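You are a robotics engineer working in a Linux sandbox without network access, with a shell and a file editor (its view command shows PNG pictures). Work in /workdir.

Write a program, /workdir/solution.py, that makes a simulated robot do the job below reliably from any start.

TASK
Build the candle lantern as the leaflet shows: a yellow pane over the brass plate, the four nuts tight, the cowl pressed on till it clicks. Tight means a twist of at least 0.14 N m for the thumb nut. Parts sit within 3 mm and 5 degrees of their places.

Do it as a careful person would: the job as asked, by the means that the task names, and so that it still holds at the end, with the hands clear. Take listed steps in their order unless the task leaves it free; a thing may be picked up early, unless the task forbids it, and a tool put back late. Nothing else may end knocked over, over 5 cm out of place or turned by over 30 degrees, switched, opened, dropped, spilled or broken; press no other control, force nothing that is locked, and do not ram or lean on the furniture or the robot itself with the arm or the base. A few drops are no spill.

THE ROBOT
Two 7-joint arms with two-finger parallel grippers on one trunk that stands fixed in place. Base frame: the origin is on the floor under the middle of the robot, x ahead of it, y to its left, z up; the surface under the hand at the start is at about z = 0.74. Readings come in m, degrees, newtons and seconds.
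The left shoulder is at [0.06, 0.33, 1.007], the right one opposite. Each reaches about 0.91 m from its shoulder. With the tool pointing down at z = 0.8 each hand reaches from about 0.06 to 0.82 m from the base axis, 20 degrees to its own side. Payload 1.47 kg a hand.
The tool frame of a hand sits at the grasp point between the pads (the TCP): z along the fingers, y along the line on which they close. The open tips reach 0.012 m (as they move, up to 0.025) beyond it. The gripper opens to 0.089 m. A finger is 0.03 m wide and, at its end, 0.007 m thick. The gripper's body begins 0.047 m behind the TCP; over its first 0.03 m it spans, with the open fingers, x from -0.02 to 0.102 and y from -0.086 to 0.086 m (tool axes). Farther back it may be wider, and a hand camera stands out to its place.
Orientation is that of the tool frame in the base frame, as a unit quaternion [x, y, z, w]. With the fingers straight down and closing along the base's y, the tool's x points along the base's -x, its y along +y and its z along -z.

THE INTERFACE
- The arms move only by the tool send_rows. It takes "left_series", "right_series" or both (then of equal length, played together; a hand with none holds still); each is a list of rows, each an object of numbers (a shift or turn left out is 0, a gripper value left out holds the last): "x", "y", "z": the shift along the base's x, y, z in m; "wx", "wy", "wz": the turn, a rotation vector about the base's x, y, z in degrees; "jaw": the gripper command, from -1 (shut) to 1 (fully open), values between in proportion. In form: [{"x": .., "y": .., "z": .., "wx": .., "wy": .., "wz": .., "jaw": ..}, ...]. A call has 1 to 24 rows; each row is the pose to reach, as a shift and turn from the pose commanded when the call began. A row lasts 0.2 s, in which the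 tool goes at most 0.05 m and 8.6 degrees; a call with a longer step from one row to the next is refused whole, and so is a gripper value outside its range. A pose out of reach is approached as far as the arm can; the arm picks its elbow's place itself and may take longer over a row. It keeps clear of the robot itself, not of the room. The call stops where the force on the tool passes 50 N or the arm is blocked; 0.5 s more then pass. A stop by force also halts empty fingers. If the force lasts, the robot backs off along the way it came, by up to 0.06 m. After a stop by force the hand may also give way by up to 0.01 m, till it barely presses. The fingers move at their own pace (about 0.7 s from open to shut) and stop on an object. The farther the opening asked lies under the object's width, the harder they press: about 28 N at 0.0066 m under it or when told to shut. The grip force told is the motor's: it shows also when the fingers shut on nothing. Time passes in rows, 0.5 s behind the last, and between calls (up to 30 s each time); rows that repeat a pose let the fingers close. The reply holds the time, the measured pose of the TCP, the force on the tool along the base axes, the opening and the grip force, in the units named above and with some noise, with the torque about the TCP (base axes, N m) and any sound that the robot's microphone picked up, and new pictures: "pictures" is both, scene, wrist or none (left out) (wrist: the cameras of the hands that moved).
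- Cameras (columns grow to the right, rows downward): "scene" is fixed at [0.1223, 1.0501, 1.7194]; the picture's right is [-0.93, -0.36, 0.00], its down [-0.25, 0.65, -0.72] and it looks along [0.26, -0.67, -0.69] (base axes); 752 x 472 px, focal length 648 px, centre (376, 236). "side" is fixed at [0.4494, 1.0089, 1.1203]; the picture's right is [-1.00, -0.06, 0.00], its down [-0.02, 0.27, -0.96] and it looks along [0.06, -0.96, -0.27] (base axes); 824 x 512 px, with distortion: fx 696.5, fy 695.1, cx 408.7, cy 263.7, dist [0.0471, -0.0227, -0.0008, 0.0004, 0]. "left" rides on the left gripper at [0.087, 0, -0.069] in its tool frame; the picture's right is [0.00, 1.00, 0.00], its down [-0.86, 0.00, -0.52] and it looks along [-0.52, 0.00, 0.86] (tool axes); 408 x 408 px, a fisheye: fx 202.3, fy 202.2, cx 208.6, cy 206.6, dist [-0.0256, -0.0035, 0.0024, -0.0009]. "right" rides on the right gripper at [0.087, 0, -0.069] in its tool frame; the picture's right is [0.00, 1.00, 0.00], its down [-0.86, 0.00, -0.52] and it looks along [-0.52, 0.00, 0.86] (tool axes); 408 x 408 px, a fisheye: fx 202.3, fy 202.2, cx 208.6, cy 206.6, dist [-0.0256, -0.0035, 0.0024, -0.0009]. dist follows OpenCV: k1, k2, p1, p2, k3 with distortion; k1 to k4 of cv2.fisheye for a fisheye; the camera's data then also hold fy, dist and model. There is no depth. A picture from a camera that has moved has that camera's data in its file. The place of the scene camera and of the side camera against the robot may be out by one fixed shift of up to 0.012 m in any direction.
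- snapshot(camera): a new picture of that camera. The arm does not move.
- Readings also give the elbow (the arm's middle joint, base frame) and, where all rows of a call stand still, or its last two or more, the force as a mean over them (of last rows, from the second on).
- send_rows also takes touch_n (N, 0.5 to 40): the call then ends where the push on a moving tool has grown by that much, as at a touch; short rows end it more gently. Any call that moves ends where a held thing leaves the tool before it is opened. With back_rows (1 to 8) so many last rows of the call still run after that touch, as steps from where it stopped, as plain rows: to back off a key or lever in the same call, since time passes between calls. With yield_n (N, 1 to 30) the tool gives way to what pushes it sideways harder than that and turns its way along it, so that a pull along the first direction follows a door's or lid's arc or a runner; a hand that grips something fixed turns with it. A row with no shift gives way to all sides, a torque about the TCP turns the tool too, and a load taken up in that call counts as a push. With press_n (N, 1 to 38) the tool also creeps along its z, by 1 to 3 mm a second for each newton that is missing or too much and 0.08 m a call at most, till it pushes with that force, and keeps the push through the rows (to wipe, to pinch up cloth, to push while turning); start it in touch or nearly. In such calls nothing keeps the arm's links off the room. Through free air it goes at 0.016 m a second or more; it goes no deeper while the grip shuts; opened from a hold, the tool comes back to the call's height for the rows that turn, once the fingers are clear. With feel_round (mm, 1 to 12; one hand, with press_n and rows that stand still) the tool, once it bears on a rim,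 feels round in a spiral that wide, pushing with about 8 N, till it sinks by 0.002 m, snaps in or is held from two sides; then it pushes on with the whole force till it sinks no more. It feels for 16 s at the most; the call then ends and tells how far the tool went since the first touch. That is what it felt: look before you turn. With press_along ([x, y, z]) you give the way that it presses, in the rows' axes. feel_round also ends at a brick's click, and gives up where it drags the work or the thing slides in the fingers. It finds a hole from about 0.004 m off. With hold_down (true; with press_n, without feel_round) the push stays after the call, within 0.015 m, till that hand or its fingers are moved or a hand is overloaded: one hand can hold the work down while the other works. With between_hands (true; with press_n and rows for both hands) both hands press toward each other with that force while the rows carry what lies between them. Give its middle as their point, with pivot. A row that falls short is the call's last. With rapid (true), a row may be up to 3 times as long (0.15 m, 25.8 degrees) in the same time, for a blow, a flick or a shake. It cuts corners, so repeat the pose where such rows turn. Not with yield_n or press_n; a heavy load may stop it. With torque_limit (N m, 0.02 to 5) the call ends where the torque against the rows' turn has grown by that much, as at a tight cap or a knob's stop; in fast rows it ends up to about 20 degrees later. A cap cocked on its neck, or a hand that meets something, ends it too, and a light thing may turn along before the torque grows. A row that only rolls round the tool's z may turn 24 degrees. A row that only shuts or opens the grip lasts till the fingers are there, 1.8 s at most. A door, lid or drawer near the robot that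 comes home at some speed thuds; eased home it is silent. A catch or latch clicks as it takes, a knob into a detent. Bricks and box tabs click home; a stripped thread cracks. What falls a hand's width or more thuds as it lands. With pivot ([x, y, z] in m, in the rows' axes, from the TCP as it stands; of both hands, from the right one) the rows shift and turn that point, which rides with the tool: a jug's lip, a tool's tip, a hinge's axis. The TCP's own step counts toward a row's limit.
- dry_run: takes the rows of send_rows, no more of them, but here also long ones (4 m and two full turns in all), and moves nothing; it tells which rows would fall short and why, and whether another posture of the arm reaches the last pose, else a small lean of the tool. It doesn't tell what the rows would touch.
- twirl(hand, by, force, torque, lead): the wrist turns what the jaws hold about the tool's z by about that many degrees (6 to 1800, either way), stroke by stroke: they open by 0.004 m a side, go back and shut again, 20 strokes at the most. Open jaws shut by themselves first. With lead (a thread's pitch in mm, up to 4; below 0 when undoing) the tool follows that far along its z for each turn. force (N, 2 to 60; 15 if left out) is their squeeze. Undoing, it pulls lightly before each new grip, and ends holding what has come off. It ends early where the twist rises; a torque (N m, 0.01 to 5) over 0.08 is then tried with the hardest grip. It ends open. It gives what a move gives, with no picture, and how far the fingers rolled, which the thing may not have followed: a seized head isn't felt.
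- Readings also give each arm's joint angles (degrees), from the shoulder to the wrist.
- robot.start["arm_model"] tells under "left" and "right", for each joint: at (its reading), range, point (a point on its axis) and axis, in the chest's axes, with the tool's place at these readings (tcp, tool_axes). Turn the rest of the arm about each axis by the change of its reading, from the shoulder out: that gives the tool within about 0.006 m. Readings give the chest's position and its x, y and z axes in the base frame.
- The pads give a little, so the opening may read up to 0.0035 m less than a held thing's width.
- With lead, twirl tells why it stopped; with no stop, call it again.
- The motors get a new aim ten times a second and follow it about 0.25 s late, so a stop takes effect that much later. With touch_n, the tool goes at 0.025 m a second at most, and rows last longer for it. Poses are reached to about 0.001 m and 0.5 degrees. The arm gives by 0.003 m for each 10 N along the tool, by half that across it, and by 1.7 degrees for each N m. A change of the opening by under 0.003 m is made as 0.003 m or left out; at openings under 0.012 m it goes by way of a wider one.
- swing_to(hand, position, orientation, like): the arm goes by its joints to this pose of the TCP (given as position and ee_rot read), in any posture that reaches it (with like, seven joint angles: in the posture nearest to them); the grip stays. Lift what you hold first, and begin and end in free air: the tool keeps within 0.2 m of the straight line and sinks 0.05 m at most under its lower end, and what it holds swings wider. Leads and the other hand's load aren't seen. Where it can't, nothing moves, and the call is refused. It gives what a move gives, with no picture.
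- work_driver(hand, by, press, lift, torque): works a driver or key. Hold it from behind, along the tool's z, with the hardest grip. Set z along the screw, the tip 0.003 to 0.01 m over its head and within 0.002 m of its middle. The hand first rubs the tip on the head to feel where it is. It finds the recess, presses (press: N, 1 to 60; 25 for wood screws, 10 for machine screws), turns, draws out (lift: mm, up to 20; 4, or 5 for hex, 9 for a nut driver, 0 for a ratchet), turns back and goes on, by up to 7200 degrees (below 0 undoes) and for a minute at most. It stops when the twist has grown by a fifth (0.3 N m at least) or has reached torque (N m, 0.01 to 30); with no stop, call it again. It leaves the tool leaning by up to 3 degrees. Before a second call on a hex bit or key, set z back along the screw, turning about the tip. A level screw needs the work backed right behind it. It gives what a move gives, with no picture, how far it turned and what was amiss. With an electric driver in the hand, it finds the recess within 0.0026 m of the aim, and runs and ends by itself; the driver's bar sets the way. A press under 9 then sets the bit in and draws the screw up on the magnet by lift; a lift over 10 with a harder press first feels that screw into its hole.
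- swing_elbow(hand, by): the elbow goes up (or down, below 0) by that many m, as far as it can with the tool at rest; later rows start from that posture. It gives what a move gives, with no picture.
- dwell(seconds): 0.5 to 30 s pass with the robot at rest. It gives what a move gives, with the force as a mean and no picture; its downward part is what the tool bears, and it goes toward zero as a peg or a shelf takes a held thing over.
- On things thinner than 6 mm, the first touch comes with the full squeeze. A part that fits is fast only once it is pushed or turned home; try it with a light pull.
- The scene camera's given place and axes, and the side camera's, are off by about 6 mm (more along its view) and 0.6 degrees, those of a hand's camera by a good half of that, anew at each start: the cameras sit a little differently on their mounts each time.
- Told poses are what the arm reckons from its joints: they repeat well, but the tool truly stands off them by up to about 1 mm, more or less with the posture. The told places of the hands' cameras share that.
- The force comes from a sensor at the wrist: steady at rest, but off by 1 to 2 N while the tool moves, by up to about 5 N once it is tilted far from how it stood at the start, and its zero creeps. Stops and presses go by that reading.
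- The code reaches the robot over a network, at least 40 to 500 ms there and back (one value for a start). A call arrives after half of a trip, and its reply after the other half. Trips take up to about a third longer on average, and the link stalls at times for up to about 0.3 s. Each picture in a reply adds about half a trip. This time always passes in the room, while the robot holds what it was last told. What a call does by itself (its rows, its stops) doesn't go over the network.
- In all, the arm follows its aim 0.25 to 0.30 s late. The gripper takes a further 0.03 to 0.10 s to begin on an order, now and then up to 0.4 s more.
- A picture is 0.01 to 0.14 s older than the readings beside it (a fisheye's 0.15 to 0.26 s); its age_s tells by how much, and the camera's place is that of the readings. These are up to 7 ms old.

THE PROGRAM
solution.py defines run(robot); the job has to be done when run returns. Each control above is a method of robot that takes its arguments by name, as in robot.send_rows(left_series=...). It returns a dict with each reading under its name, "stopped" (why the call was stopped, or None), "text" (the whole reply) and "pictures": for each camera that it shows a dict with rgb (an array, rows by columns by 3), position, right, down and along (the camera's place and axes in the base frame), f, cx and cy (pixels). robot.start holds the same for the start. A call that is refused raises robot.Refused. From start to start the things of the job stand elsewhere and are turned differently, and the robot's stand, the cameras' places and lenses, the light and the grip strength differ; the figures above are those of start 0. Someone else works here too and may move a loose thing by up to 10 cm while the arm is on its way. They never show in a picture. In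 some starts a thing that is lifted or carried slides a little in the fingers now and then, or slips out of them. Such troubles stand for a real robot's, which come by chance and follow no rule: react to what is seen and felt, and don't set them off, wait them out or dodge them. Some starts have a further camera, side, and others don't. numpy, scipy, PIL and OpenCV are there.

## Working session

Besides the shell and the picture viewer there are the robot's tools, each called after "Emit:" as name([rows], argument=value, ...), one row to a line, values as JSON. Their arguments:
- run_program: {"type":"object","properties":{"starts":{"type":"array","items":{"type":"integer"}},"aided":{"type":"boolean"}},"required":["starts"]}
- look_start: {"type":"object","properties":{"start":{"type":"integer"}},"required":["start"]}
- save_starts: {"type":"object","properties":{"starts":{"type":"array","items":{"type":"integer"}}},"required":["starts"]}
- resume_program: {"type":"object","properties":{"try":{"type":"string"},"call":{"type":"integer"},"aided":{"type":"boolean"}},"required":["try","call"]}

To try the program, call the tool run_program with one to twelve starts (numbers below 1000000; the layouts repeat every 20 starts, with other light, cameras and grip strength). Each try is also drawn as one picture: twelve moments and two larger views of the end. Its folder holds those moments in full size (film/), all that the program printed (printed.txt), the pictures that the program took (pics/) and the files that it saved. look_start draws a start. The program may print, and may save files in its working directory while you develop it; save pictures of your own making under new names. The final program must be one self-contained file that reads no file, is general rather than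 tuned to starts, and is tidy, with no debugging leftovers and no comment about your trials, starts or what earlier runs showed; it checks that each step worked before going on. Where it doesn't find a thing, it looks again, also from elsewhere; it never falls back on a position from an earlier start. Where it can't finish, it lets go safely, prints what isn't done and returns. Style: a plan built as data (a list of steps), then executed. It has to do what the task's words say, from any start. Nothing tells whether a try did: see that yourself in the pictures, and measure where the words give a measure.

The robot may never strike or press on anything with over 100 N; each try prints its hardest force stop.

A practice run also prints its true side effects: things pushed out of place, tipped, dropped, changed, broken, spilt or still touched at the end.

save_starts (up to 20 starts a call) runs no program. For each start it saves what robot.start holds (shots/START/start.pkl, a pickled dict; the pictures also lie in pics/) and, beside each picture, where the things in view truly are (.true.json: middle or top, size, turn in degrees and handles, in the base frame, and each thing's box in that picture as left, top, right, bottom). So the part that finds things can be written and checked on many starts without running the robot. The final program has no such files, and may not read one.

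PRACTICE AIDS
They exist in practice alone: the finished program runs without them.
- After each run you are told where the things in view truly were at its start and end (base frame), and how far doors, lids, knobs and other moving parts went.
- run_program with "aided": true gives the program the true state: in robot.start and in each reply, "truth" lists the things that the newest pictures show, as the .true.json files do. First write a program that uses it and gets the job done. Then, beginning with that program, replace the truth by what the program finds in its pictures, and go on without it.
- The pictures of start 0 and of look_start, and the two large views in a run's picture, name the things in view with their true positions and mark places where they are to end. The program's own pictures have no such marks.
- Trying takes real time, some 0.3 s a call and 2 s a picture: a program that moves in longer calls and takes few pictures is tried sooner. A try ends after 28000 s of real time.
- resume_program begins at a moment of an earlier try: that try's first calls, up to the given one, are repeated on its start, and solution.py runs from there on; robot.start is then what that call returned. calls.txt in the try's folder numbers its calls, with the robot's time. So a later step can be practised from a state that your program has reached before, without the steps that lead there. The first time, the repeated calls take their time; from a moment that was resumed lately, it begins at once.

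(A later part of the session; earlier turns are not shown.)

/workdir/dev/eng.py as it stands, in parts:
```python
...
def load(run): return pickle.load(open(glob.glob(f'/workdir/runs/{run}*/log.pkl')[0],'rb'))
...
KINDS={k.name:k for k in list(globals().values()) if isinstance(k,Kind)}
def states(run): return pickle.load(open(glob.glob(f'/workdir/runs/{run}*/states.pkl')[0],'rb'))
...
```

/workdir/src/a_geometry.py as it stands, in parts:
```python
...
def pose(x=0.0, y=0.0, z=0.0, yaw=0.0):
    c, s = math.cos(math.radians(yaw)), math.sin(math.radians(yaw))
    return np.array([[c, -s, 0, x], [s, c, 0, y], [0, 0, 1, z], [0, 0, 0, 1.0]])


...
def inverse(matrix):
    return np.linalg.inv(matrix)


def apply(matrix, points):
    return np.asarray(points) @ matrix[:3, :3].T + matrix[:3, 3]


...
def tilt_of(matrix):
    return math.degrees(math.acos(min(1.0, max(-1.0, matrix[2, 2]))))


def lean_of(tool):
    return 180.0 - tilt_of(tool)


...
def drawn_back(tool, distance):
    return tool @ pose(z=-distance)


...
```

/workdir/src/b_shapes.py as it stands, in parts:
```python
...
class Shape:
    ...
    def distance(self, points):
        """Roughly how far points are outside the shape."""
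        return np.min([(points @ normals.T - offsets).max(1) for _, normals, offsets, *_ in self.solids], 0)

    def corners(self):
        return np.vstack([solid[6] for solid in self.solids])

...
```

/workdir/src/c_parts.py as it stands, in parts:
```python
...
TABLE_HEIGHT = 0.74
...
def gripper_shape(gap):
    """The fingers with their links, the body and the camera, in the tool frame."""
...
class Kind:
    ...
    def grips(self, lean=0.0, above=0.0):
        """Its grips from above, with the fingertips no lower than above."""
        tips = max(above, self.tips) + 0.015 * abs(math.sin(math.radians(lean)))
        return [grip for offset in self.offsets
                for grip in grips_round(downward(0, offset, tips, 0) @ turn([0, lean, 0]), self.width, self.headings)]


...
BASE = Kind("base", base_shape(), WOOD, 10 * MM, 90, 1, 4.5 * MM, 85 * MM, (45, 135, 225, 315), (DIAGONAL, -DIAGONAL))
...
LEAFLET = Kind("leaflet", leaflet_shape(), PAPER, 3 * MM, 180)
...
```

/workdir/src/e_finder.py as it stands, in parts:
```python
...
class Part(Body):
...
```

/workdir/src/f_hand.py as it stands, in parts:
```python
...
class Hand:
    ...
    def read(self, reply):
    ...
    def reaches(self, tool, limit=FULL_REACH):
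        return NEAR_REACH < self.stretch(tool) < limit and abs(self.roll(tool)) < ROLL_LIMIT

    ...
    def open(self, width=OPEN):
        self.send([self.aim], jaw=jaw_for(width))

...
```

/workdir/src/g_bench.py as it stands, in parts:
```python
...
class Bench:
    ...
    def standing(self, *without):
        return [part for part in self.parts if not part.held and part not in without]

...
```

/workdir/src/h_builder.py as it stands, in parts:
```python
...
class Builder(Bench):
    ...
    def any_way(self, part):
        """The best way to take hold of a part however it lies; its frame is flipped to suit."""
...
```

```bash
cd /workdir && cat src/d_vision.py; cat dev/harness.py dev/mk.py dev/t36.py dev/t31.py
```

```text
# ---------------------------------------------------------------------------
# Pictures of the hand cameras, and fitting shapes to their edges
# ---------------------------------------------------------------------------

COLOURS = np.array([[205, 165, 115], [100, 68, 50], [165, 125, 30], [205, 200, 190], [185, 45, 40],
                    [190, 100, 55], [50, 52, 55], [200, 150, 22], [45, 115, 120], [35, 22, 12],
                    [185, 160, 110], [205, 175, 70], [150, 146, 140], [225, 222, 215], [40, 38, 36]], float)
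TONES = {   # the ranges of hue, saturation and brightness that a material shows
    TABLE: ((27, 38), (0.28, 0.56), (0.42, 1.1)), WOOD: ((10, 28.5), (0.18, 0.85), (0.1, 0.6)),
    BRASS: ((35.5, 66), (0.5, 1.1), (0.35, 2)), YELLOW: ((33, 50), (0.56, 1.1), (0.35, 2)),
    COPPER: ((14, 27), (0.58, 1.1), (0.46, 2)), WAX: ((-15, 13), (0.48, 1.1), (0.25, 2)),
    TEAL: ((55, 200), (0.09, 1.1), (0.2, 0.8)), GREY: ((-90, 270), (-1, 0.27), (0.33, 2)),
    BLACK: ((-90, 270), (-1, 0.36), (-1, 0.36)), PAPER: ((-90, 270), (-1, 0.2), (0.55, 2))}
TONE_BLUR = (3.0, 0.06, 0.06)
TABLE_AREA = ((0.2, -0.52), (0.82, 0.62))
FIELD_OF_VIEW = 63.0
POINT_NOISE, EDGE_NOISE = 0.35, 0.2     # pixels: of each point, and shared by the points of one edge


class Unknown:
    """A pose to be estimated, with what is known about it beforehand."""

    def __init__(self, value, shift, angle):
        self.value = value.copy()
        self.expect(shift, angle)

    def expect(self, shift, angle, axes=np.eye(4)):
        """Take the present value as the prior, with spreads (m, degrees) along axes given in its own frame."""
        spread = np.r_[np.broadcast_to(shift, 3), np.radians(np.broadcast_to(angle, 3))]
        axes = np.kron(np.eye(2), axes[:3, :3])
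        self.prior, self.weight = self.value.copy(), axes @ np.diag(spread ** -2.0) @ axes.T


class Body(Unknown):
    """A shape that rests in the base frame or, if held, in the tool frame."""

    def __init__(self, shape, value, shift, angle, held=False):
        super().__init__(value, shift, angle)
        self.shape, self.held = shape, held
        self.support, self.count = 0.0, 0

    def place(self, view):
        return view.tool @ view.slack.value @ self.value if self.held else self.value


class View:
    """One picture of a hand camera, with the tool's pose and the camera's mount on it."""

    def __init__(self, picture, tool, mount, gap, load=()):
        self.rgb = np.array(picture["rgb"], np.float32)
        self.tool, self.mount, self.gap, self.load, self.tones = tool, mount, gap, list(load), {}
        self.slack = Unknown(np.eye(4), 0.4 * MM, 0.08)
        self.focal = np.array([picture["f"], picture.get("fy", picture["f"])])
        self.centre = np.array([picture["cx"], picture["cy"]])
        self.angles = np.linspace(0, 1.6, 3201)
        self.radii = self.angles * (1 + sum(k * self.angles ** (2 * i + 2) for i, k in enumerate(picture["dist"])))
        self.rgb *= self.balance()

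    def balance(self):
        """The gain for each colour that gives the table its usual colour."""
        pixels = np.mgrid[8:self.rgb.shape[1]:6, 8:self.rgb.shape[0]:6].reshape(2, -1).T
        rays = self.rays(pixels)
        spots = self.eye + rays * ((TABLE_HEIGHT - self.eye[2]) / np.minimum(rays[:, 2], -1e-3))[:, None]
        red, green, blue = (self.rgb[pixels[:, 1], pixels[:, 0]] + 1.0).T
        wood = (self.inside(pixels) & np.all((spots[:, :2] > TABLE_AREA[0]) & (spots[:, :2] < TABLE_AREA[1]), 1)
                & (abs(green / red - 0.8) < 0.11) & (abs(blue / red - 0.54) < 0.2) & (red > 90))
        if wood.sum() < 30:
            return 1.0
        wood &= red >= np.median(red[wood])
        return COLOURS[TABLE] / np.median(np.c_[red, green, blue][wood], 0)

    @property
    def camera(self):
        return self.tool @ self.slack.value @ self.mount.value

    @property
    def eye(self):
        return self.camera[:3, 3]

    def project(self, points):
        local = apply(inverse(self.camera), points)
        sideways = np.maximum(np.hypot(local[..., 0], local[..., 1]), 1e-9)
        radius = np.interp(np.arctan2(sideways, local[..., 2]), self.angles, self.radii)
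        return self.centre + self.focal * local[..., :2] * (radius / sideways)[..., None]

    def rays(self, pixels):
        flat = (pixels - self.centre) / self.focal
        radius = np.maximum(np.linalg.norm(flat, axis=-1, keepdims=True), 1e-9)
        angle = np.interp(radius, self.radii, self.angles)
        return np.concatenate([flat / radius * np.sin(angle), np.cos(angle)], -1) @ self.camera[:3, :3].T

    def inside(self, pixels, margin=5):
        size = np.array(self.rgb.shape[1::-1])
        limit = np.interp(math.radians(FIELD_OF_VIEW), self.angles, self.radii)
        return (np.all((pixels > margin) & (pixels < size - 1 - margin), -1)
                & (np.linalg.norm((pixels - self.centre) / self.focal, axis=-1) < limit))

    def colours(self, pixels, image=None, order=cv2.INTER_CUBIC):
        """The picture's values at pixels, an array of rows by columns by 2."""
        image = self.rgb if image is None else image
        return cv2.remap(image, np.ascontiguousarray(pixels, np.float32), None, order)

    def tone(self, material):
        """A picture of how well each pixel's colour suits the material, from 0 to 1."""
        if material not in self.tones:
            hsv = cv2.cvtColor(np.maximum(self.rgb, 1.0) / 255, cv2.COLOR_RGB2HSV)
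            hsv[..., 0] = wrap(hsv[..., 0] - 90) + 90
            low, high = np.transpose(TONES[material])
            self.tones[material] = np.clip(0.5 + np.minimum(hsv - low, high - hsv) / TONE_BLUR, 0, 1).min(2).astype(np.float32)
        return self.tones[material]

    def clear(self):
        """A picture that is 1 where the camera looks past the gripper and its load."""
        height, width = self.rgb.shape[:2]
        pixels = np.mgrid[1.5:width:4, 1.5:height:4].T
        depth = cast([self.gripper(), *self.load], self.eye, self.rays(pixels.reshape(-1, 2)))[0]
        free = self.inside(pixels) & np.isinf(depth).reshape(pixels.shape[:2])
        return cv2.resize(free.astype(np.float32), (width, height))

    def gripper(self):
        return gripper_shape(self.gap), self.tool @ self.slack.value


class Edges:
    """The edge points of one body that one view shows, with the step in colour expected there."""

    def __init__(self, view, body, scene):
        self.view, self.body = view, body
        place, eye = body.place(view), view.eye
        step = 2.0 * math.dist(eye, apply(place, body.shape.corners().mean(0))) / view.focal[0]
        self.points, self.directions, labels = body.shape.edge_points(apply(inverse(place), eye), step)
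        world, pixels, normals = self.locate()
        distance = np.linalg.norm(world - eye, axis=1)
        seen = view.inside(pixels) & (cast(scene, eye, (world - eye) / distance[:, None])[0] > distance - 1.2 * MM)
        probes = pixels[seen, None] + np.array([-2.2, -0.5, 0.5, 2.2])[:, None] * normals[seen, None]
        _, material, face = cast(scene, eye, view.rays(probes.reshape(-1, 2)))
        material, face = material.reshape(-1, 4), (face + 200 * material).reshape(-1, 4)
        plain = (material[:, 0] == material[:, 1]) & (material[:, 2] == material[:, 3])
        border = material[:, 1] != material[:, 2]
        crease = (face[:, 0] == face[:, 1]) & (face[:, 2] == face[:, 3]) & (face[:, 1] != face[:, 2])
        keep = plain & (border | crease) & (material != ROBOT).all(1)
        self.points, self.directions = self.points[seen][keep], self.directions[seen][keep]
        self.border = border[keep]
        labels = labels[seen][keep]
        self.weight = 1.0 / (POINT_NOISE ** 2 + EDGE_NOISE ** 2 * np.bincount(labels)[labels])
        self.materials = material[keep, 1:3]

    def locate(self):
        place = self.body.place(self.view)
        world = apply(place, self.points)
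        pixels = self.view.project(world)
        along = unit(self.view.project(world + 1e-4 * self.directions @ place[:3, :3].T) - pixels)
        return world, pixels, np.c_[-along[:, 1], along[:, 0]]

    def strengths(self, pixels, normals, offsets):
        """How much the picture looks like the expected edge at these offsets (px) across it."""
        line = pixels[:, None] + offsets[:, None] * normals[:, None]
        rise = self.view.colours(line + 0.6 * normals[:, None]) - self.view.colours(line - 0.6 * normals[:, None])
        size = np.linalg.norm(rise, axis=2)
        before, after = (np.where((material == TABLE)[:, None, None], self.view.colours(line + side * normals[:, None]),
                                  COLOURS[material][:, None]) for material, side in zip(self.materials.T, (-2.0, 2.0)))
        agreeing = (rise * unit(after - before)).sum(2)
        return np.where(self.border[:, None], 0.7 * np.maximum(agreeing, 0.0) + 0.3 * size, size)

    def measure(self, reach):
        """Look up to reach pixels across each edge point for the edge in the picture."""
        _, pixels, self.normals = self.locate()
        offsets = np.arange(-reach - 0.5, reach + 0.51, 0.5)
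        strength = self.strengths(pixels, self.normals, offsets)
        inner = strength[:, 1:-1]
        peaks = (inner >= strength[:, :-2]) & (inner > strength[:, 2:])
        rating = peaks * inner * np.exp(-0.5 * (offsets[1:-1] / reach) ** 2)
        best, rows = rating.argmax(1) + 1, np.arange(len(pixels))
        before, peak, after = (strength[rows, best + i] for i in (-1, 0, 1))
        fine = np.clip(0.5 * (after - before) / np.maximum(2 * peak - before - after, 1e-6), -0.5, 0.5)
        self.found = pixels + (offsets[best] + 0.5 * fine)[:, None] * self.normals
        clarity = np.clip((peak - 5.0) / 25.0, 0.0, 1.0) * (rating.max(1) > 0)
        self.trust = clarity * np.where(self.border, 1.0, 0.3)

    def linearise(self):
        """The misfits (px), and how they change with a step of the body, the tool and the mount."""
        view = self.view
        world = apply(self.body.place(view), self.points)
        pixels = view.project(world)
        misfit = ((self.found - pixels) * self.normals).sum(1)
        slope = np.stack([((view.project(world + 1e-5 * axis) - pixels) * self.normals).sum(1) * 1e5
                          for axis in np.eye(3)], 1)

        def through(frame):
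            local = slope @ frame[:3, :3]
            return np.c_[local, np.cross(apply(inverse(frame), world), local)]

        terms = [(self.body, through(self.body.place(view))), (view.mount, -through(view.camera))]
        if not self.body.held:
            terms.append((view.slack, -through(view.tool @ view.slack.value)))
        return misfit, terms


def edges_of(view, bodies, others=()):
    scene = [(body.shape, body.place(view)) for body in bodies] + list(others) + [view.gripper()]
    return [edges for edges in (Edges(view, body, scene) for body in bodies) if len(edges.points)]


def likeness(view, body, others):
    """The body's edges that the picture shows just where they would be, less those that it does not."""
    edges = Edges(view, body, [(body.shape, body.place(view)), view.gripper(), *others])
    if not len(edges.points):
        return 0.0
    _, pixels, normals = edges.locate()
    strength = edges.strengths(pixels, normals, np.array([-0.7, 0.0, 0.7])).max(1)
    return float(edges.weight @ (np.clip((strength - 3.0) / 20.0, 0.0, 1.0) - 0.4)) * EDGE_NOISE ** 2


def fit(sights, extra=(), others=(), reaches=(4.0, 2.5, 1.5, 1.0)):
    """Move the bodies of sights, a list of (view, bodies), and the extra unknowns to fit the pictures.

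    Returns the covariance of each unknown. Each body is told which share of its edges was found.
    """
    bodies = list(dict.fromkeys(body for _, seen in sights for body in seen))
    unknowns = bodies + list(extra)
    slot = {unknown: slice(6 * i, 6 * i + 6) for i, unknown in enumerate(unknowns)}
    for reach in reaches:
        groups = [edges for view, seen in sights for edges in edges_of(view, seen, others)]
        for edges in groups:
            edges.measure(reach)
        for scale in (0.7 * reach, 0.45 * reach, 0.35 * reach):
            matrix, pull = np.zeros((6 * len(unknowns),) * 2), np.zeros(6 * len(unknowns))
            for unknown, where in slot.items():
                matrix[where, where] = unknown.weight
                pull[where] = -unknown.weight @ offset_from(unknown.prior, unknown.value)
            for edges in groups:
                misfit, terms = edges.linearise()
                weight = edges.weight * edges.trust / (1 + (misfit / scale) ** 2)
                terms = [(slot[unknown], jacobian) for unknown, jacobian in terms if unknown in slot]
                for where, jacobian in terms:
                    pull[where] += jacobian.T @ (weight * misfit)
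                    for where_too, jacobian_too in terms:
                        matrix[where, where_too] += jacobian.T @ (weight[:, None] * jacobian_too)
            step = np.linalg.solve(matrix, pull)
            for unknown, where in slot.items():
                unknown.value = nudged(unknown.value, step[where])
    for body in bodies:
        found = [((np.abs(edges.linearise()[0]) < 0.8) & (edges.trust > 0.15))[edges.border]
                 for edges in groups if edges.body is body]
        found = np.concatenate(found + [np.zeros(0)])
        body.count, body.support = len(found), float(found.sum() / max(len(found), 1))
    covariance = np.linalg.inv(matrix)
    return {unknown: covariance[where, where] for unknown, where in slot.items()}


import pickle as _pk, time as _tm, traceback as _tb
S6=np.array([1e3,1e3,1e3,57.3,57.3,57.3])
_LOG=[]
def _fmt(a):
    if isinstance(a,Body):
        return f"[{getattr(getattr(a,'kind',None),'name','')} {(a.value[:3,3]*1000).round(2)} yaw {yaw_of(a.value):.2f} n {(a.value[:2,2]*57.3).round(2)} sup {a.support:.2f}/{a.count}]"
    if isinstance(a,float): return f"{a:.4g}"
    return str(a)
def dbg(*a): _LOG.append(f"{REC.n if REC else 0}: "+" ".join(_fmt(x) for x in a))
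def say(r): return [l for l in r['text'].split('\n') if not l.startswith(('left_','right_','chest','t:')) and 'joints allow' not in l]
_STATES={}
def keep(b,i):
    _STATES[i]=dict(call=REC.n,parts=[(p.kind.name,p.value,p.seat) for p in b.parts],table=b.table,field=b.field,hands=[(h.mount.value,h.aim) for h in b.hands],start={k:REC.start[k] for k in('arm_model','chest position')})
    dbg('KEEP',i)
def restore(b,st):
    K={k.name:k for k in globals().values() if isinstance(k,Kind)}
    b.parts=[]; b.table=st['table']; b.field=st['field']
    for n,v,seat in st['parts']: p=Part(K[n],v); p.seat=seat; b.parts.append(p)
    b.base=next((p for p in b.parts if p.kind is BASE and p.seat is not None),None)
    for h,(m,aim,*_) in zip(b.hands,st['hands']): h.mount.value=m; h.aim=aim
class _Rec:
    def __init__(s,r): s.r=r; s.start=r.start; s.Refused=r.Refused; s.log=[('start',{},r.start)]; s.n=0
    def __getattr__(s,k):
        f=getattr(s.r,k)
        def g(**kw):
            s.n+=1
            try: r=f(**kw)
            except s.Refused as e:
                s.log.append((k,kw,('refused',str(e)))); raise
            s.log.append((k,kw,r)); return r
        return g
_run=run
STATE=None
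REC=None
def run(robot):
    global REC
    np.set_printoptions(suppress=True,precision=2,linewidth=200)
    REC=_Rec(robot); t=_tm.time()
    if STATE: REC.start={**STATE['start'],**REC.start}; REC.n=STATE['call']; REC.log=[('start',{},REC.start)]*(REC.n+1)
    try: _run(REC)
    except Exception: print(_tb.format_exc()[-700:])
    finally:
        _pk.dump(REC.log,open('log.pkl','wb')); _pk.dump(_STATES,open('states.pkl','wb')); open('dbg.txt','w').write("\n".join(_LOG)+"\n"); print('SLID',sum('SLID' in l for l in _LOG),'hops',sum('lowered' in l for l in _LOG),'calls',REC.n,'real',round(_tm.time()-t),'cpu',round(_tm.process_time()))
"""mk.py body [run key]: build solution.py from src + dev/body, optionally resuming from a kept state"""
import sys,glob,pickle,base64
s=''.join(open(f).read() for f in sorted(glob.glob('/workdir/src/*.py')))
if sys.argv[1]!='-': s+=open(f'/workdir/dev/{sys.argv[1]}.py').read()
s+=open('/workdir/dev/harness.py').read()
if len(sys.argv)>2:
    d=glob.glob(f'/workdir/runs/{sys.argv[2]}*/')[0]; st=pickle.load(open(d+'states.pkl','rb'))[int(sys.argv[3])]; st['step']=int(sys.argv[3])
    s+=f"\nimport base64\nSTATE=_pk.loads(base64.b64decode({base64.b64encode(pickle.dumps(st))!r}))\n"; print('resume',d,'call',st['call'])
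open('/workdir/solution.py','w').write(s); compile(s,'s','exec')
"""which of the fallen parts can be gripped"""
exec(open('/workdir/dev/t31.py').read().split("if __name__")[0])
class R:
    def __init__(s,L): s.start=L[0][2]
for s in (60,62,63,65,66,67,68,69):
    L=load(f'020_start{s}'); S=states(f'020_start{s}'); b=Builder(R(L)); extra=[]; out=[]
    for n,k,ids,key,F,E in pickle.load(open(f'/tmp/hunt_{s}.pkl','rb')):
        p=Part(KINDS[k],F[0][0]); 
        if not p.kind.period and 10<tilt_of(p.value)<170: p.value=p.value@pose(yaw=math.degrees(math.atan2(p.value[2,1],p.value[2,0])))
        if F[0][4]>0.45:
            b.parts=[Part(KINDS[a],v) for a,v,_ in S[key]['parts']]+[p]; t=tilt_of(p.value); w=b.any_way(p)
            out.append(f"{n} {k[:4]} t{t:.0f}: "+(f"{w.cost:.0f} w{w.grip.width*1000:.0f} l{lean_of(p.value@w.grip.place):.0f}" if w.cost<99 else 'NONE'))
    print(s,' | '.join(out))
exec(open('/workdir/dev/eng.py').read())
import re
def cases(run):
    """(call of drop, kind name, state key, snapshot ids, truth entry)"""
    d=glob.glob(f'/workdir/runs/{run}*/')[0]; L=load(run); S=states(run); out=[]
    lines=open(d+'dbg.txt').read().split('\n')
    for i,l in enumerate(lines):
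        if 'NOTE dropped' in l:
            n=int(l.split(':')[0]); kind=re.search(r'dropped (.*?) \[',l).group(1); key=int(lines[i-1].split()[-1])
            e=next((int(x.split(':')[0]) for x in lines[i:] if 'NOTE looked' in x or 'LIFT' in x),None)
            if e is None: continue
            ids=[j for j in range(n,e+1) if L[j][0]=='snapshot'][:4]
            def seen(js):
                T={}
                for j in js:
                    if isinstance(L[j][2],dict):
                        for t in L[j][2].get('truth') or []:
                            if TN.get(t['name'])==kind: T[tuple(t['centre'])]=t
                return T
            old=[np.array(k) for k in seen(range(0,n))]
            new=[t for k,t in seen(ids).items()]
            new.sort(key=lambda t:-min([np.linalg.norm(o-t['centre']) for o in old]+[9]))
            out.append((n,kind,key,ids,new[0] if new else None,np.array(L[n][2]['left_position']),np.array(L[n][2]['right_position']),np.array([float(x) for x in l.split('[')[1].strip(']').split()])))
    return L,S,out
if __name__=='__main__':
  ims=[]
  for s in (60,62,63,65,66,67,68,69):
    L,S,C=cases(f'020_start{s}')
    print(s,[(n,k[:6],t and (t['tilt'],round(t['foot_top_z'][0]*1000-740))) for n,k,key,ids,t,*_ in C])
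    M={h:Unknown(MOUNT,4*MM,0.4) for h in('left','right')}
    for n,k,key,ids,t,*_ in C:
        if t and k in('post','yellow pane','teal pane','frame'):
            p=np.array(t['centre']); V=[logview(L,i,M) for i in ids]; v=min(V,key=lambda v:np.linalg.norm(v.project(p)-[204,150]))
            c=v.project(p); R=int(0.1/np.linalg.norm(v.eye-p)*202)
            im=cv2.resize(cv2.getRectSubPix(v.rgb[:,:,::-1].copy(),(2*R,2*R),tuple(c)).clip(0,255).astype(np.uint8),(180,180)); cv2.putText(im,f'{s}/{n}',(3,14),0,0.45,(255,255,255),1); ims.append(im)
  sheet(ims,8)
```

```bash
cd /workdir && cat dev/eng.py dev/t34.py; ls /tmp/hunt_*.pkl; cat dev/ed.py dev/sum.py dev/lg.sh dev/show.py
```

```text
import pickle,json,glob,sys,time
def dbg(*a): pass
S6=None
for f in sorted(glob.glob('/workdir/src/*.py')): exec(open(f).read())
S6=np.array([1e3,1e3,1e3,57.3,57.3,57.3])
np.set_printoptions(suppress=True,precision=2,linewidth=200)
def load(run): return pickle.load(open(glob.glob(f'/workdir/runs/{run}*/log.pkl')[0],'rb'))
def logview(L,i,mount,hand=None):
    r=L[i][2]; hand=hand or [h for h in r['pictures'] if h in('left','right')][0]; p=r['pictures'][hand]
    j=i
    while hand+'_position' not in L[j][2]: j-=1
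    axes=Rotation.from_matrix(np.c_[p['right'],p['down'],p['along']]).as_matrix()
    return View(p,compose(axes@MOUNT[:3,:3].T,L[j][2][hand+'_position']),mount[hand] if isinstance(mount,dict) else mount,L[j][2][hand+'_finger_gap'])
def raw(L,i,box=None,size=500):
    r=L[i][2]; im=np.asarray(list(r['pictures'].values())[0]['rgb'])[:,:,::-1]
    if box: im=im[box[1]-box[2]:box[1]+box[2],box[0]-box[2]:box[0]+box[2]]
    im=cv2.resize(im,(size,size),interpolation=cv2.INTER_CUBIC); cv2.putText(im,str(i),(5,20),0,0.6,(255,255,255),2); return im
def draw(view,bodies,others=(),k=3,crop=True,size=None):
    im=cv2.resize(view.rgb[:,:,::-1],None,fx=k,fy=k,interpolation=cv2.INTER_CUBIC).clip(0,255).astype(np.uint8); allp=[]
    for e in edges_of(view,bodies,others):
        px=e.locate()[1]; allp.append(px)
        for p,b in zip(px,e.border):
            q=np.round((p+0.5)*k-0.5).astype(int); cv2.circle(im,(int(q[0]),int(q[1])),0 if k<5 else 1,(0,255,0) if b else (255,255,0),-1)
    if crop and allp:
        a=np.vstack(allp); c=(a.min(0)+a.max(0))/2; r=(a.max(0)-a.min(0)).max()/2+8
        x0,y0=np.maximum((c-r)*k,0).astype(int); im=im[y0:y0+int(2*r*k),x0:x0+int(2*r*k)]
    return cv2.resize(im,(size,size),interpolation=cv2.INTER_CUBIC) if size else im
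def sheet(ims,cols,name='a'):
    h=max(i.shape[0] for i in ims); w=max(i.shape[1] for i in ims); rows=-(-len(ims)//cols)
    S=np.zeros((rows*h,cols*w,3),np.uint8)
    for n,i in enumerate(ims): S[n//cols*h:n//cols*h+i.shape[0],n%cols*w:n%cols*w+i.shape[1]]=i
    cv2.imwrite(f'/workdir/dev/{name}.png',S)
KINDS={k.name:k for k in list(globals().values()) if isinstance(k,Kind)}
def states(run): return pickle.load(open(glob.glob(f'/workdir/runs/{run}*/states.pkl')[0],'rb'))
def _fmt(a):
    if isinstance(a,Body):
        return f"[{getattr(getattr(a,'kind',None),'name','')} {(a.value[:3,3]*1000).round(2)} yaw {yaw_of(a.value):.2f} n {(a.value[:2,2]*57.3).round(2)} sup {a.support:.2f}/{a.count}]"
    if isinstance(a,float): return f"{a:.4g}"
    return str(a)
def show(*a): print(" ".join(_fmt(x) for x in a))
TN={'lantern base':'base','candle dish':'dish','stub candle':'candle','grooved post':'post','yellow pane':'yellow pane','teal pane':'teal pane','top frame':'frame','copper hood':'hood','thumb nut':'nut'}
def truth(start):
    out={}
    for f in glob.glob(f'/workdir/shots/{start%20}/pics/*.true.json'):
        for t in json.load(open(f))['things']:
            if t['name'] in TN: out[(t['name'],*t['centre'])]=(KINDS[TN[t['name']]],pose(*t['centre'][:2],t['foot_top_z'][0],t['yaw']))
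    return list(out.values())
def survey_views(d):
    L=pickle.load(open(d+'/log.pkl','rb')); M={h:Unknown(MOUNT,4*MM,0.4) for h in('left','right')}
    return [logview(L,i,M) for i in range(1,len(L)) if L[i][0]=='snapshot'],M
SURVEYS=sorted(glob.glob('/workdir/runs/013_*')+glob.glob('/workdir/runs/006_*'))
def startof(d): return int(d.split('start')[-1])
"""t34.py s/n ...: overlay of the best hunt result"""
exec(open('/workdir/dev/t31.py').read().split("if __name__")[0])
ims=[]
for a in sys.argv[1:]:
    s,n=map(int,a.split('/')[:2]); j=int((a+'/0').split('/')[2]); L=load(f'020_start{s}'); S=states(f'020_start{s}')
    _,k,ids,key,F,E=next(r for r in pickle.load(open(f'/tmp/hunt_{s}.pkl','rb')) if r[0]==n)
    M={h:Unknown(m[0],4*MM,0.4) for h,m in zip(('left','right'),S[key]['hands'])}; p=Part(KINDS[k],F[j][0]); c=apply(p.value,p.kind.centre)
    V=sorted([logview(L,i,M) for i in ids],key=lambda v:math.dist(v.eye,c))
    for v in V[:2]:
      for over in (0,1):
        R=int((np.linalg.norm(p.cloud-p.kind.centre,axis=1).max()*1.5)/math.dist(v.eye,c)*202)+3; q=v.project(c); z=170/(2*R)
        im=cv2.resize(cv2.getRectSubPix(v.rgb[:,:,::-1].copy(),(2*R,2*R),tuple(q)).clip(0,255).astype(np.uint8),(170,170),interpolation=cv2.INTER_CUBIC)
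        for e in edges_of(v,[p]) if over else []:
            for x in e.locate()[1]: cv2.circle(im,tuple(int(round(t)) for t in (x-q)*z+84.5),1,(0,255,0),-1)
        cv2.putText(im,a,(3,14),0,0.45,(255,255,255),1); ims.append(im)
sheet(ims,8)
/tmp/hunt_60.pkl
/tmp/hunt_62.pkl
/tmp/hunt_63.pkl
/tmp/hunt_65.pkl
/tmp/hunt_66.pkl
/tmp/hunt_67.pkl
/tmp/hunt_68.pkl
/tmp/hunt_69.pkl
def sub(p,*pairs):
    p='/workdir/src/'+p; s=open(p).read()
    for a,b in zip(pairs[::2],pairs[1::2]):
        assert a in s,(p,a[:70])
        s=s.replace(a,b)
    open(p,'w').write(s)
def between(p,a,b,new):
    p='/workdir/src/'+p; s=open(p).read(); i=s.index(a); j=s.index(b,i+1) if b else len(s)
    open(p,'w').write(s[:i]+new+s[j:])
"""sum.py RUN [from to]: short account of a run"""
import sys,glob,re
a,b=(int(sys.argv[2]),int(sys.argv[3])) if len(sys.argv)>2 else (0,99999)
for d in sorted(glob.glob(f'/workdir/runs/{sys.argv[1]}*/')):
    out=['\n=== '+d.split('/')[-2]]
    for l in open(d+'dbg.txt'):
        if ': ' not in l: continue
        n,t=l.rstrip().split(': ',1)
        if not n.isdigit() or not a<=int(n)<=b: continue
        t=re.sub(' +',' ',t)
        if t.startswith('lowered'): out.append(f" {float(t.split()[2]):.1f}")
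        elif t.startswith('STEP'): w=t.split(); out.append(f"\n{n} {' '.join(w[1:4])} {w[-2][0]} {float(w[-1]):.1f}:")
        elif t.startswith('held SLID'): out.append(f" <slid {t.split()[2]}>")
        elif re.match('TROUBLE|DROP|twirl|heard|RELAY|gone|LANTERN LOST|pressed|put down|NOTE',t): out.append(f" {{{n} {t[:150]}}}")
    print(''.join(out))
#!/bin/bash
# lg.sh RUN PATTERN [from to]
awk -F: -v a=${3:-0} -v b=${4:-99999} '$1>=a && $1<=b' /workdir/runs/$1*/dbg.txt | grep -E "$2" | sed -E 's/\] \[[-0-9. ]{40,}\]$/]/; s/ +/ /g' | cut -c1-${W:-170}
exec(open('/workdir/dev/eng.py').read())
L=load(sys.argv[1]); box=eval(sys.argv[2]); ids=[int(a) for a in sys.argv[3:]]
ids=[next(j for j in range(i,-1,-1) if isinstance(L[j][2],dict) and L[j][2]['pictures']) for i in ids]
sheet([raw(L,i,box,420) for i in ids],min(3,len(ids)))
```

```bash
cd /workdir && grep -H -B3 "DROP" runs/01[0-8]*/dbg.txt | grep -E "DROP|LIFT" | sed -E 's#runs/##; s#/dbg.txt##; s/ +/ /g' | cut -c1-140; cat dev/x2.py
```

```text
014_start42:280: DROP post stopped in row 4 (left hand): the held thing left the tool; the commanded pose is now the measured one 0 [0.32 0.
014_start43:504: DROP nut stopped in row 4 (left hand): the held thing left the tool; the commanded pose is now the measured one 0 [ 0.37 -0
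015_start43:173: DROP post stopped in row 2 (right hand): it sank and bears again, or is held from two sides; the commanded pose is now the 
017_start46-180: LIFT yellow pane 359 [0.47 0.2 0.82]
017_start46:182: DROP yellow pane stopped in row 4 (left hand): the held thing left the tool; the commanded pose is now the measured one 0 [
017_start46-349: LIFT nut 648.8 [ 0.33 -0.06 0.77]
017_start46:351: DROP nut stopped in row 5 (left hand): the held thing left the tool; the commanded pose is now the measured one 0 [ 0.33 -0
017_start49-507: LIFT nut 1026 [ 0.33 -0.19 0.77]
017_start49:510: DROP nut stopped in row 12 (left hand): the held thing left the tool; the commanded pose is now the measured one 0 [0.46 0.
017_start49-527: LIFT nut 1068 [0.44 0.09 0.77]
017_start49:529: DROP nut stopped in row 4 (left hand): the held thing left the tool; the commanded pose is now the measured one 0 [0.44 0.0
017_start53-691: LIFT hood 1285 [ 0.63 -0.25 0.8 ]
017_start53:693: DROP hood stopped in row 5 (right hand): the held thing left the tool; the commanded pose is now the measured one 0 [ 0.63 
017_start61-319: LIFT frame 721 [ 0.65 -0.09 0.77]
017_start61:322: DROP frame stopped in row 8 (right hand): the held thing left the tool; the commanded pose is now the measured one 0 [ 0.59
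017_start61-340: LIFT frame 770.8 [ 0.66 -0.09 0.77]
017_start61:343: DROP frame stopped in row 7 (right hand): the held thing left the tool; the commanded pose is now the measured one 0 [0.56 
018_start45:392: DROP frame 0 [0.47 0.07 0.9 ]
018_start50-33: LIFT base 77.9 [0.63 0.13 0.85]
018_start50:35: DROP base 0 [0.63 0.13 0.98]
018_start58-244: LIFT teal pane 468.8 [0.51 0.36 0.82]
018_start58:247: DROP teal pane 0 [0.47 0.22 0.97]
018_start59-604: LIFT nut 1455 [ 0.32 -0.23 0.77]
018_start59:606: DROP nut 0 [ 0.32 -0.23 0.93]
018_start59-945: LIFT hood 2122 [ 0.44 -0.35 0.8 ]
018_start59:948: DROP hood 0 [ 0.39 -0.11 0.96]
018_start61-993: LIFT hood 2133 [ 0.49 -0.34 0.8 ]
018_start61:997: DROP hood 0 [ 0.49 -0.19 0.81]
018_start62-447: LIFT teal pane 772.7 [0.52 0.36 0.82]
018_start62:449: DROP teal pane 0 [0.52 0.36 0.97]
018_start64-364: LIFT nut 787.7 [ 0.39 -0.01 0.77]
018_start64:365: DROP nut 0 [ 0.39 -0.01 0.79]
018_start64-723: LIFT nut 1527 [ 0.75 -0.27 0.77]
018_start64:727: DROP nut 0 [ 0.68 -0.27 0.89]
018_start64-746: LIFT nut 1574 [ 0.68 -0.27 0.77]
018_start64:748: DROP nut 0 [ 0.68 -0.27 0.92]

def run(robot):
    b, plan = Builder(robot), make_plan()
    rng=np.random.default_rng(int(abs(robot.start['left_position'][0])*1e5)+int(abs(robot.start['right_position'][1])*1e4))
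    k=int(rng.choice([2,2,4,6,8,10,12,13]))
    print('built to',k)
    for i,step in enumerate(plan[:k]):
        keep(b,i); b.carry_out(step)
    for i,step in list(enumerate(plan))[k:]:
        if step.action is not Builder.install: continue
        seat=step.arguments[0]
        try:
            way,part=b.choose(seat); b.pick(way,part); hand=way.hand
            goal=b.base.value@seat.places()[way.index]@inverse(part.value)
            b.park([h for h in b.hands if h is not hand][0])
            goal=at_height(goal,hand.aim[2,3])
            if seat.kind in (NUT,HOOD,COWL,DISH,CANDLE) and rng.random()<0.75:
                hand.move(shifted(hand.aim,z=0.03)@turn([0,-rng.uniform(35,60),0])); goal=compose(hand.aim[:3,:3],goal[:3,3]+[0,0,0.03])
            path=hand.line(hand.aim,goal,0.04)[:20]; n=int(rng.integers(0,len(path)))
            rows=[dict(zip(("x","y","z","wx","wy","wz"),np.concatenate(difference(g,hand.aim)).tolist())) for g in path[:n+2]]
            for r in rows[n:]: r['jaw']=jaw_for(part.kind.width+0.012)
            hand.held=None; b.parts.remove(part)
            hand.read(robot.send_rows(**{hand.name+'_series':rows+rows[-1:]}))
            hand.move(downward(*hand.tool[:3,3],yaw_of(hand.tool)))
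            keep(b,100+i); dbg('NOTE dropped',part.kind.name,hand.tool[:3,3])
            b.look_around(hand.tool[:3,3])
            dbg('NOTE looked')
        except Trouble as e:
            print(step.name,e)
            for h in b.hands:
                if h.held: b.parts.remove(h.held); h.held=None; h.open()
                b.rise(h)
    keep(b,200); b.survey()
    for hand in b.hands: b.park(hand)
```

```bash
cd /workdir && python dev/t36.py; python dev/t34.py 60/84 65/85 69/83 69/104 69/126 69/148 60/174 60/194 60/215 65/202 66/204 66/228 67/196 67/218 68/349 68/372
```

```text
60 84 post t84: NONE | 106 post t90: 5 w20 l0 | 127 post t90: 7 w20 l0 | 152 post t0: 1 w20 l0 | 174 yell t135: NONE | 194 yell t0: NONE | 215 teal t127: NONE | 235 teal t76: 7 w79 l14 | 255 fram t8: 1 w30 l8
62 512 fram t0: 0 w30 l0 | 544 nut t132: 8 w22 l42 | 600 hood t0: 0 w24 l0
63 88 post t0: 1 w20 l0 | 180 fram t8: 2 w30 l8 | 219 nut t90: 4 w22 l0 | 252 hood t0: 0 w24 l0
65 85 post t90: NONE | 107 post t0: 1 w20 l0 | 133 post t0: 2 w20 l0 | 155 post t0: 0 w20 l0 | 178 yell t90: 9 w79 l0 | 202 yell t148: NONE | 227 fram t0: 0 w30 l0 | 254 nut t0: 0 w22 l0 | 293 nut t180: 4 w22 l0 | 315 nut t90: 7 w22 l0 | 337 hood t0: 0 w24 l0
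66 204 yell t91: NONE | 228 yell t103: NONE | 249 teal t116: 7 w79 l26 | 297 fram t0: 0 w30 l0 | 394 hood t0: 0 w24 l0 | 418 cowl t158: 6 w36 l22
67 40 dish t0: 11 w46 l0 | 63 cand t90: 4 w38 l0 | 85 post t82: 5 w20 l8 | 109 post t90: 5 w20 l0 | 134 post t0: 2 w20 l0 | 155 post t0: 0 w20 l0 | 176 yell t60: 7 w3 l30 | 196 yell t94: NONE | 218 teal t79: NONE | 238 teal t111: 6 w79 l21 | 262 fram t12: 2 w30 l12 | 287 nut t47: NONE | 332 nut t113: 8 w22 l23 | 365 hood t0: 0 w24 l0
68 302 fram t0: 0 w30 l0 | 326 nut t0: 1 w22 l0 | 349 nut t90: NONE | 372 nut t91: NONE | 442 cowl t123: 10 w36 l36
69 83 post t28: NONE | 104 post t90: NONE | 126 post t78: NONE | 148 post t101: NONE | 174 yell t4: 1 w3 l4 | 194 teal t0: 1 w3 l0 | 214 teal t96: 5 w79 l10 | 236 fram t8: 1 w30 l8
```

View /workdir/dev/a.png

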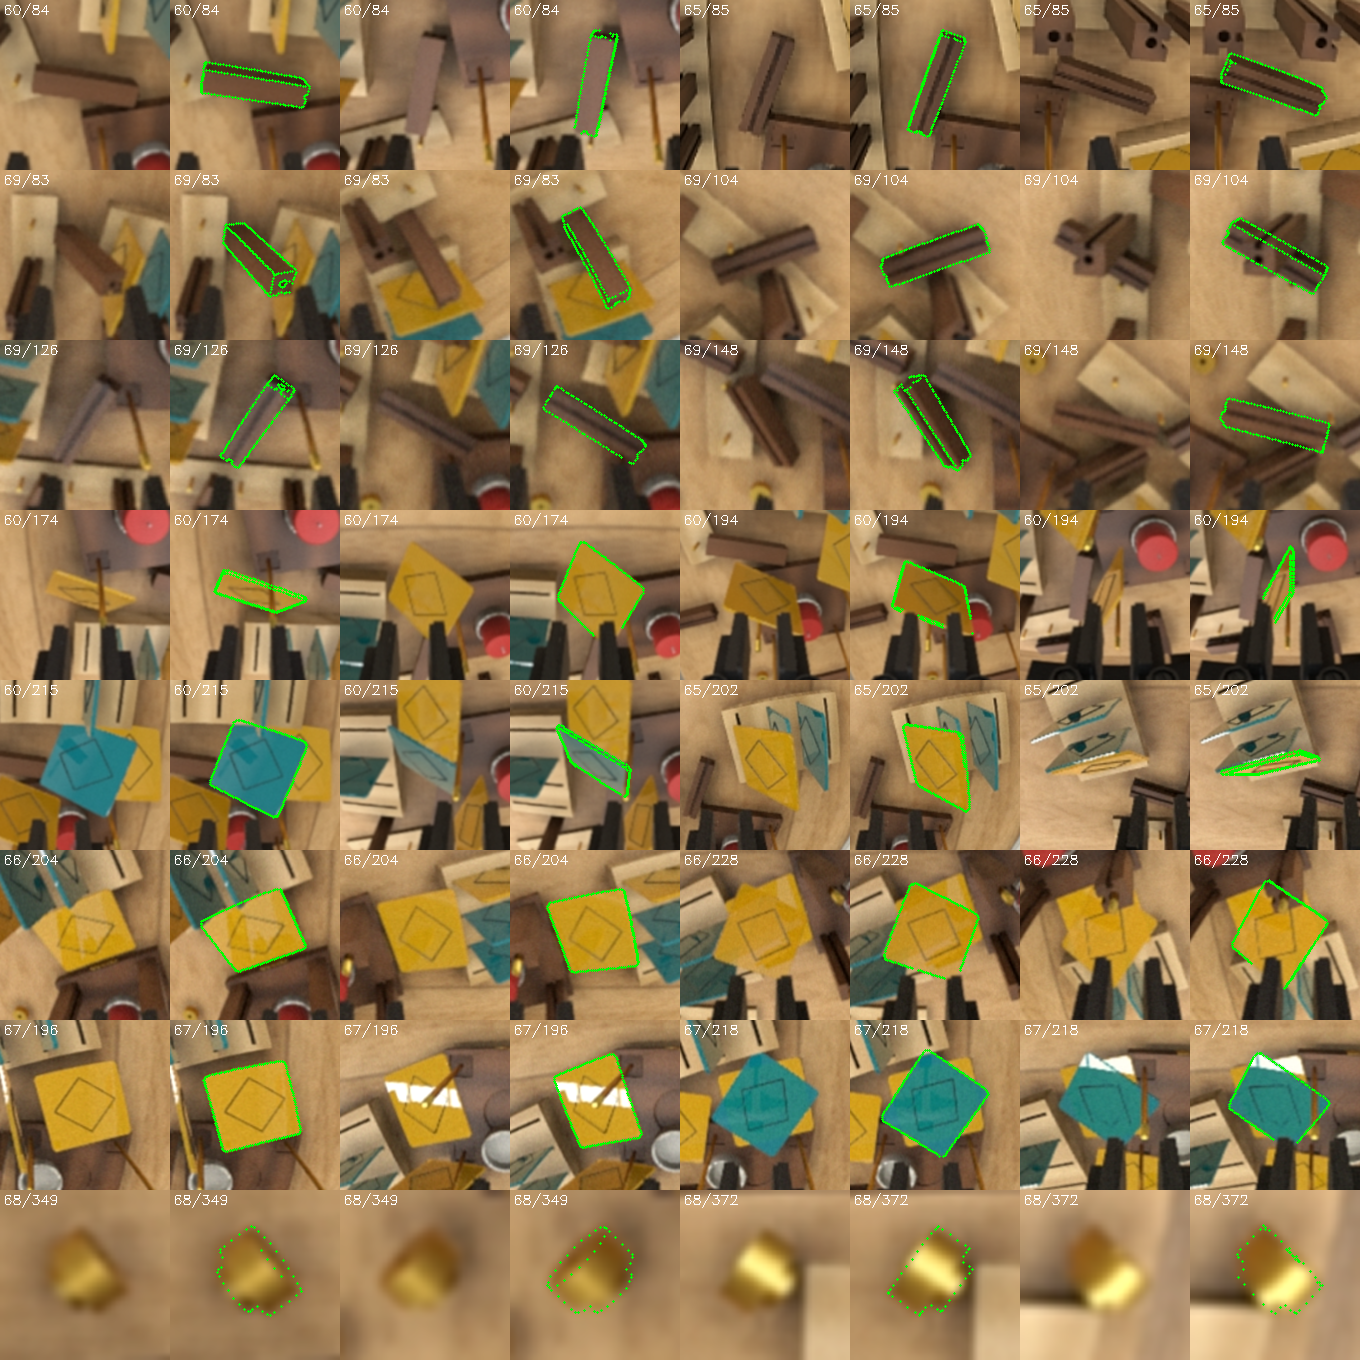

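```bash
cd /workdir && cat > dev/t37.py <<'E'
"""what blocks the grips of fallen parts"""
exec(open('/workdir/dev/t31.py').read().split("if __name__")[0])
import collections
class R:
    def __init__(s,L): s.start=L[0][2]
def fallen():
  for s in (60,62,63,65,66,67,68,69):
    L=load(f'020_start{s}'); S=states(f'020_start{s}'); b=Builder(R(L))
    for n,k,ids,key,F,E in pickle.load(open(f'/tmp/hunt_{s}.pkl','rb')):
        p=Part(KINDS[k],F[0][0]); p.value=min((p.value @ flip for flip in p.kind.flips), key=tilt_of)
        if not p.kind.period and 10<tilt_of(p.value)<170: p.value=p.value@pose(yaw=math.degrees(math.atan2(p.value[2,1],p.value[2,0])))
        if F[0][4]>0.45:
            b.parts=[]
            for a,v,seat in S[key]['parts']: q=Part(KINDS[a],v); q.seat=seat; b.parts.append(q)
            b.base=next(q for q in b.parts if q.kind is BASE)
            b.parts.append(p); b.field=cv2.convexHull(np.vstack([apply(v,KINDS[a].shape.corners()) for a,v,_ in S[1]['parts'] if a!='leaflet'])[:,:2].astype(np.float32))
            yield s,n,b,p
if __name__=='__main__':
  for s,n,b,p in fallen():
    if b.any_way(p).cost<99: continue
    print(s,n,p.kind.name,round(tilt_of(p.value)),(p.middle*1000).round())
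    v=p.value
    for f in p.kind.flips:
      for g in [*p.kind.grips(),*p.kind.odd_grips]:
        t=v@f@g.place
        if lean_of(t)>46: continue
        gap=g.width+g.room; G=gripper_shape(gap); why=[]
        low=apply(t,G.corners())[:,2].min()-TABLE_HEIGHT
        if low<0.0001: why.append(f'table{low*1000:.1f}')
        for q in b.standing(p):
            for st in (t,drawn_back(t,0.05)):
                loc=apply(inverse(st)@q.value,q.cloud); d=G.distance(loc)
                if d.min()<0.0006 and q.kind is not LEAFLET: why.append(f'{q.kind.name}{d.min()*1000:.0f}@{(loc[d.argmin()]*1000).round().astype(int)}'); break
        print('   ',f'w{g.width*1000:.0f} l{lean_of(t):.0f}',[h.name[0] for h in b.hands if h.reaches(t)],*why[:3])
E
python dev/t37.py | sed -E 's/ +/ /g; s/\[ /[/g' | cut -c1-130 | uniq | awk '/^[0-9]/{c=0} {if(c++<5)print}'
```

```text
60 84 post 84 [439. 293. 755.]
 w20 l8 ['l'] base-16@[4 46 -63] teal pane-6@[10 -58 -63] yellow pane-2@[-18 -55 -35]
 w20 l8 ['l'] base-16@[4 46 -60] teal pane-6@[10 -58 -56] yellow pane-1@[-18 -55 -32]
 w20 l8 ['l'] base-10@[60 13 -100] teal pane-0@[19 -64 -67] teal pane-5@[-13 -59 -63]
 w20 l8 ['l'] base-4@[-22 46 -56] teal pane-0@[19 -64 -60] teal pane-5@[-13 -59 -56]
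60 174 yellow pane 45 [558. 293. 772.]
 w3 l45 ['l', 'r'] base-20@[0 -39 -57] candle-17@[1 42 -52]
 w3 l45 ['r'] base-20@[0 39 -57] candle-17@[-1 -42 -52]
 w79 l45 ['l'] table-7.7 teal pane-8@[-12 -60 -72]
 w79 l45 ['l'] table-4.7 teal pane-10@[-10 -64 -70]
60 194 yellow pane 0 [460. 259. 799.]
 w3 l0 ['l', 'r'] base-4@[0 17 -20]
 w3 l0 ['r'] base-4@[0 -17 -20]
60 215 teal pane 53 [522. 300. 780.]
 w79 l44 [] base-0@[1 -92 -40] teal pane-3@[9 47 2] pane rack-3@[-6 46 10]
 w79 l44 [] teal pane-3@[9 47 7] pane rack-1@[-3 45 12]
 w79 l44 [] table-9.0 base-0@[-19 -92 -40] teal pane-3@[-11 47 2]
 w79 l44 [] table-6.0 teal pane-3@[-11 47 7] post rack-5@[101 3 -56]
65 85 post 90 [424. 211. 750.]
 w20 l0 ['l', 'r'] base0@[-52 30 -94] post0@[-20 -61 -37] yellow pane-4@[102 13 -63]
 w20 l0 ['l', 'r'] post0@[-20 -61 -38] yellow pane-4@[102 13 -56]
 w20 l0 ['l', 'r'] yellow pane-8@[12 57 -45]
 w20 l0 ['l', 'r'] yellow pane-8@[12 57 -46]
65 202 yellow pane 32 [503. 269. 803.]
 w3 l32 ['l'] teal pane-7@[9 30 -23]
 w3 l32 ['l'] teal pane-7@[-9 -30 -23]
66 204 yellow pane 89 [543. 148. 756.]
 w79 l20 ['l', 'r'] table-6.1 base-15@[-54 15 -109] candle-18@[-1 65 -62]
 w79 l20 ['l', 'r'] table-2.2 base-15@[-54 15 -105] candle-18@[-1 65 -58]
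 w79 l20 ['l', 'r'] table-6.4 base-25@[15 18 -111] candle-10@[-10 74 -66]
 w79 l20 ['l', 'r'] table-2.4 base-25@[15 18 -107] candle-10@[-10 74 -62]
66 228 yellow pane 77 [540. 153. 775.]
 w79 l35 ['l'] table-0.9 base-16@[-24 -28 -98] candle-1@[32 -46 -63]
 w79 l35 ['l'] base-16@[-24 -28 -94] candle-1@[30 -49 -60] post-2@[32 23 -66]
 w79 l35 ['l'] table-5.3 base-14@[21 33 -89] candle-9@[10 -59 -71]
 w79 l35 ['l'] table-1.9 base-10@[21 33 -85] candle-10@[10 -59 -66]
67 196 yellow pane 86 [537. 205. 752.]
 w79 l13 ['l'] table-5.0 base-11@[9 66 -69] teal pane-2@[-38 -43 -77]
 w79 l13 ['l'] table-0.9 base-11@[9 67 -69] teal pane-2@[-38 -43 -77]
 w79 l13 ['l'] table-6.3 base-13@[-7 65 -49] pane rack-2@[-11 -53 -12]
 w79 l13 ['l'] table-2.2 base-12@[-8 66 -49] pane rack-2@[-11 -53 -8]
67 218 teal pane 79 [536. 204. 755.]
 w79 l13 ['l'] table-0.7 base-0@[-10 44 13] teal pane-9@[1 -56 -47]
 w79 l13 ['l'] teal pane-9@[0 -56 -47] pane rack-3@[13 -51 -3]
 w79 l13 ['l'] table-4.6 teal pane-5@[-14 -56 -32] pane rack-4@[-7 -51 -7]
 w79 l13 ['l'] table-0.5 teal pane-5@[-14 -61 -75] pane rack-4@[-7 -51 -3]
67 287 nut 47 [426. -419. 749.]
 w22 l43 ['r'] table-21.6
 w22 l45 ['r'] table-26.8
68 349 nut 90 [368. -17. 751.]
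 w22 l0 ['l', 'r'] base-10@[30 -29 -93] post-11@[19 -25 -64] teal pane-10@[-9 -52 -70]
 w22 l15 ['l', 'r'] table-1.7 base-10@[30 0 -97] candle-5@[14 -60 -49]
 w22 l30 ['l', 'r'] table-7.0 base-22@[-47 -8 -115] candle-15@[4 -44 -65]
 w22 l45 ['l', 'r'] table-11.1 base-21@[-1 -29 -169] candle-14@[-1 -36 -89]
68 372 nut 91 [301. 30. 751.]
 w22 l1 ['l', 'r'] post rack-3@[11 20 19]
 w22 l15 ['l', 'r'] table-2.0 post rack-1@[15 -20 14]
 w22 l30 ['l', 'r'] table-7.3 post rack-3@[12 -21 19]
 w22 l45 ['l', 'r'] table-11.4 post rack-4@[12 -21 13]
69 83 post 28 [472. 397. 786.]
 w20 l28 ['l'] teal pane-1@[-15 65 -55] teal pane-7@[12 37 -42]
 w20 l28 [] yellow pane-10@[-3 -33 -23]
 w20 l28 ['l'] teal pane-1@[15 -65 -55] teal pane-7@[-12 -37 -42]
 w20 l28 ['l'] teal pane-4@[70 -12 -56] yellow pane-9@[97 6 -72] yellow pane-10@[3 33 -23]
69 104 post 90 [401. 343. 760.]
 w20 l0 ['l'] post-15@[-9 15 -60] post rack-1@[-14 27 8]
 w20 l0 ['l'] post-14@[-6 36 -55] post rack-1@[-13 27 15]
 w20 l0 ['l'] post-4@[-27 32 -62]
 w20 l0 ['l'] post-1@[-27 32 -55]
69 126 post 78 [483. 300. 759.]
 w20 l19 ['l'] yellow pane-13@[-7 24 -58]
 w20 l19 ['l'] yellow pane-17@[-3 39 -62]
 w20 l19 ['l'] table-3.9 yellow pane-6@[-29 39 -69] post rack-3@[12 -20 22]
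 w20 l19 ['l'] yellow pane-5@[-29 42 -66]
69 148 post 79 [444. 279. 761.]
 w20 l46 ['l', 'r'] table-5.1 post rack-4@[1 24 7]
 w20 l46 ['l', 'r'] table-0.3 post rack-3@[4 25 12]
 w20 l46 ['l', 'r'] table-10.2 post rack-1@[-15 27 1]
 w20 l46 ['l', 'r'] table-5.3 post rack-1@[-15 27 8]
```

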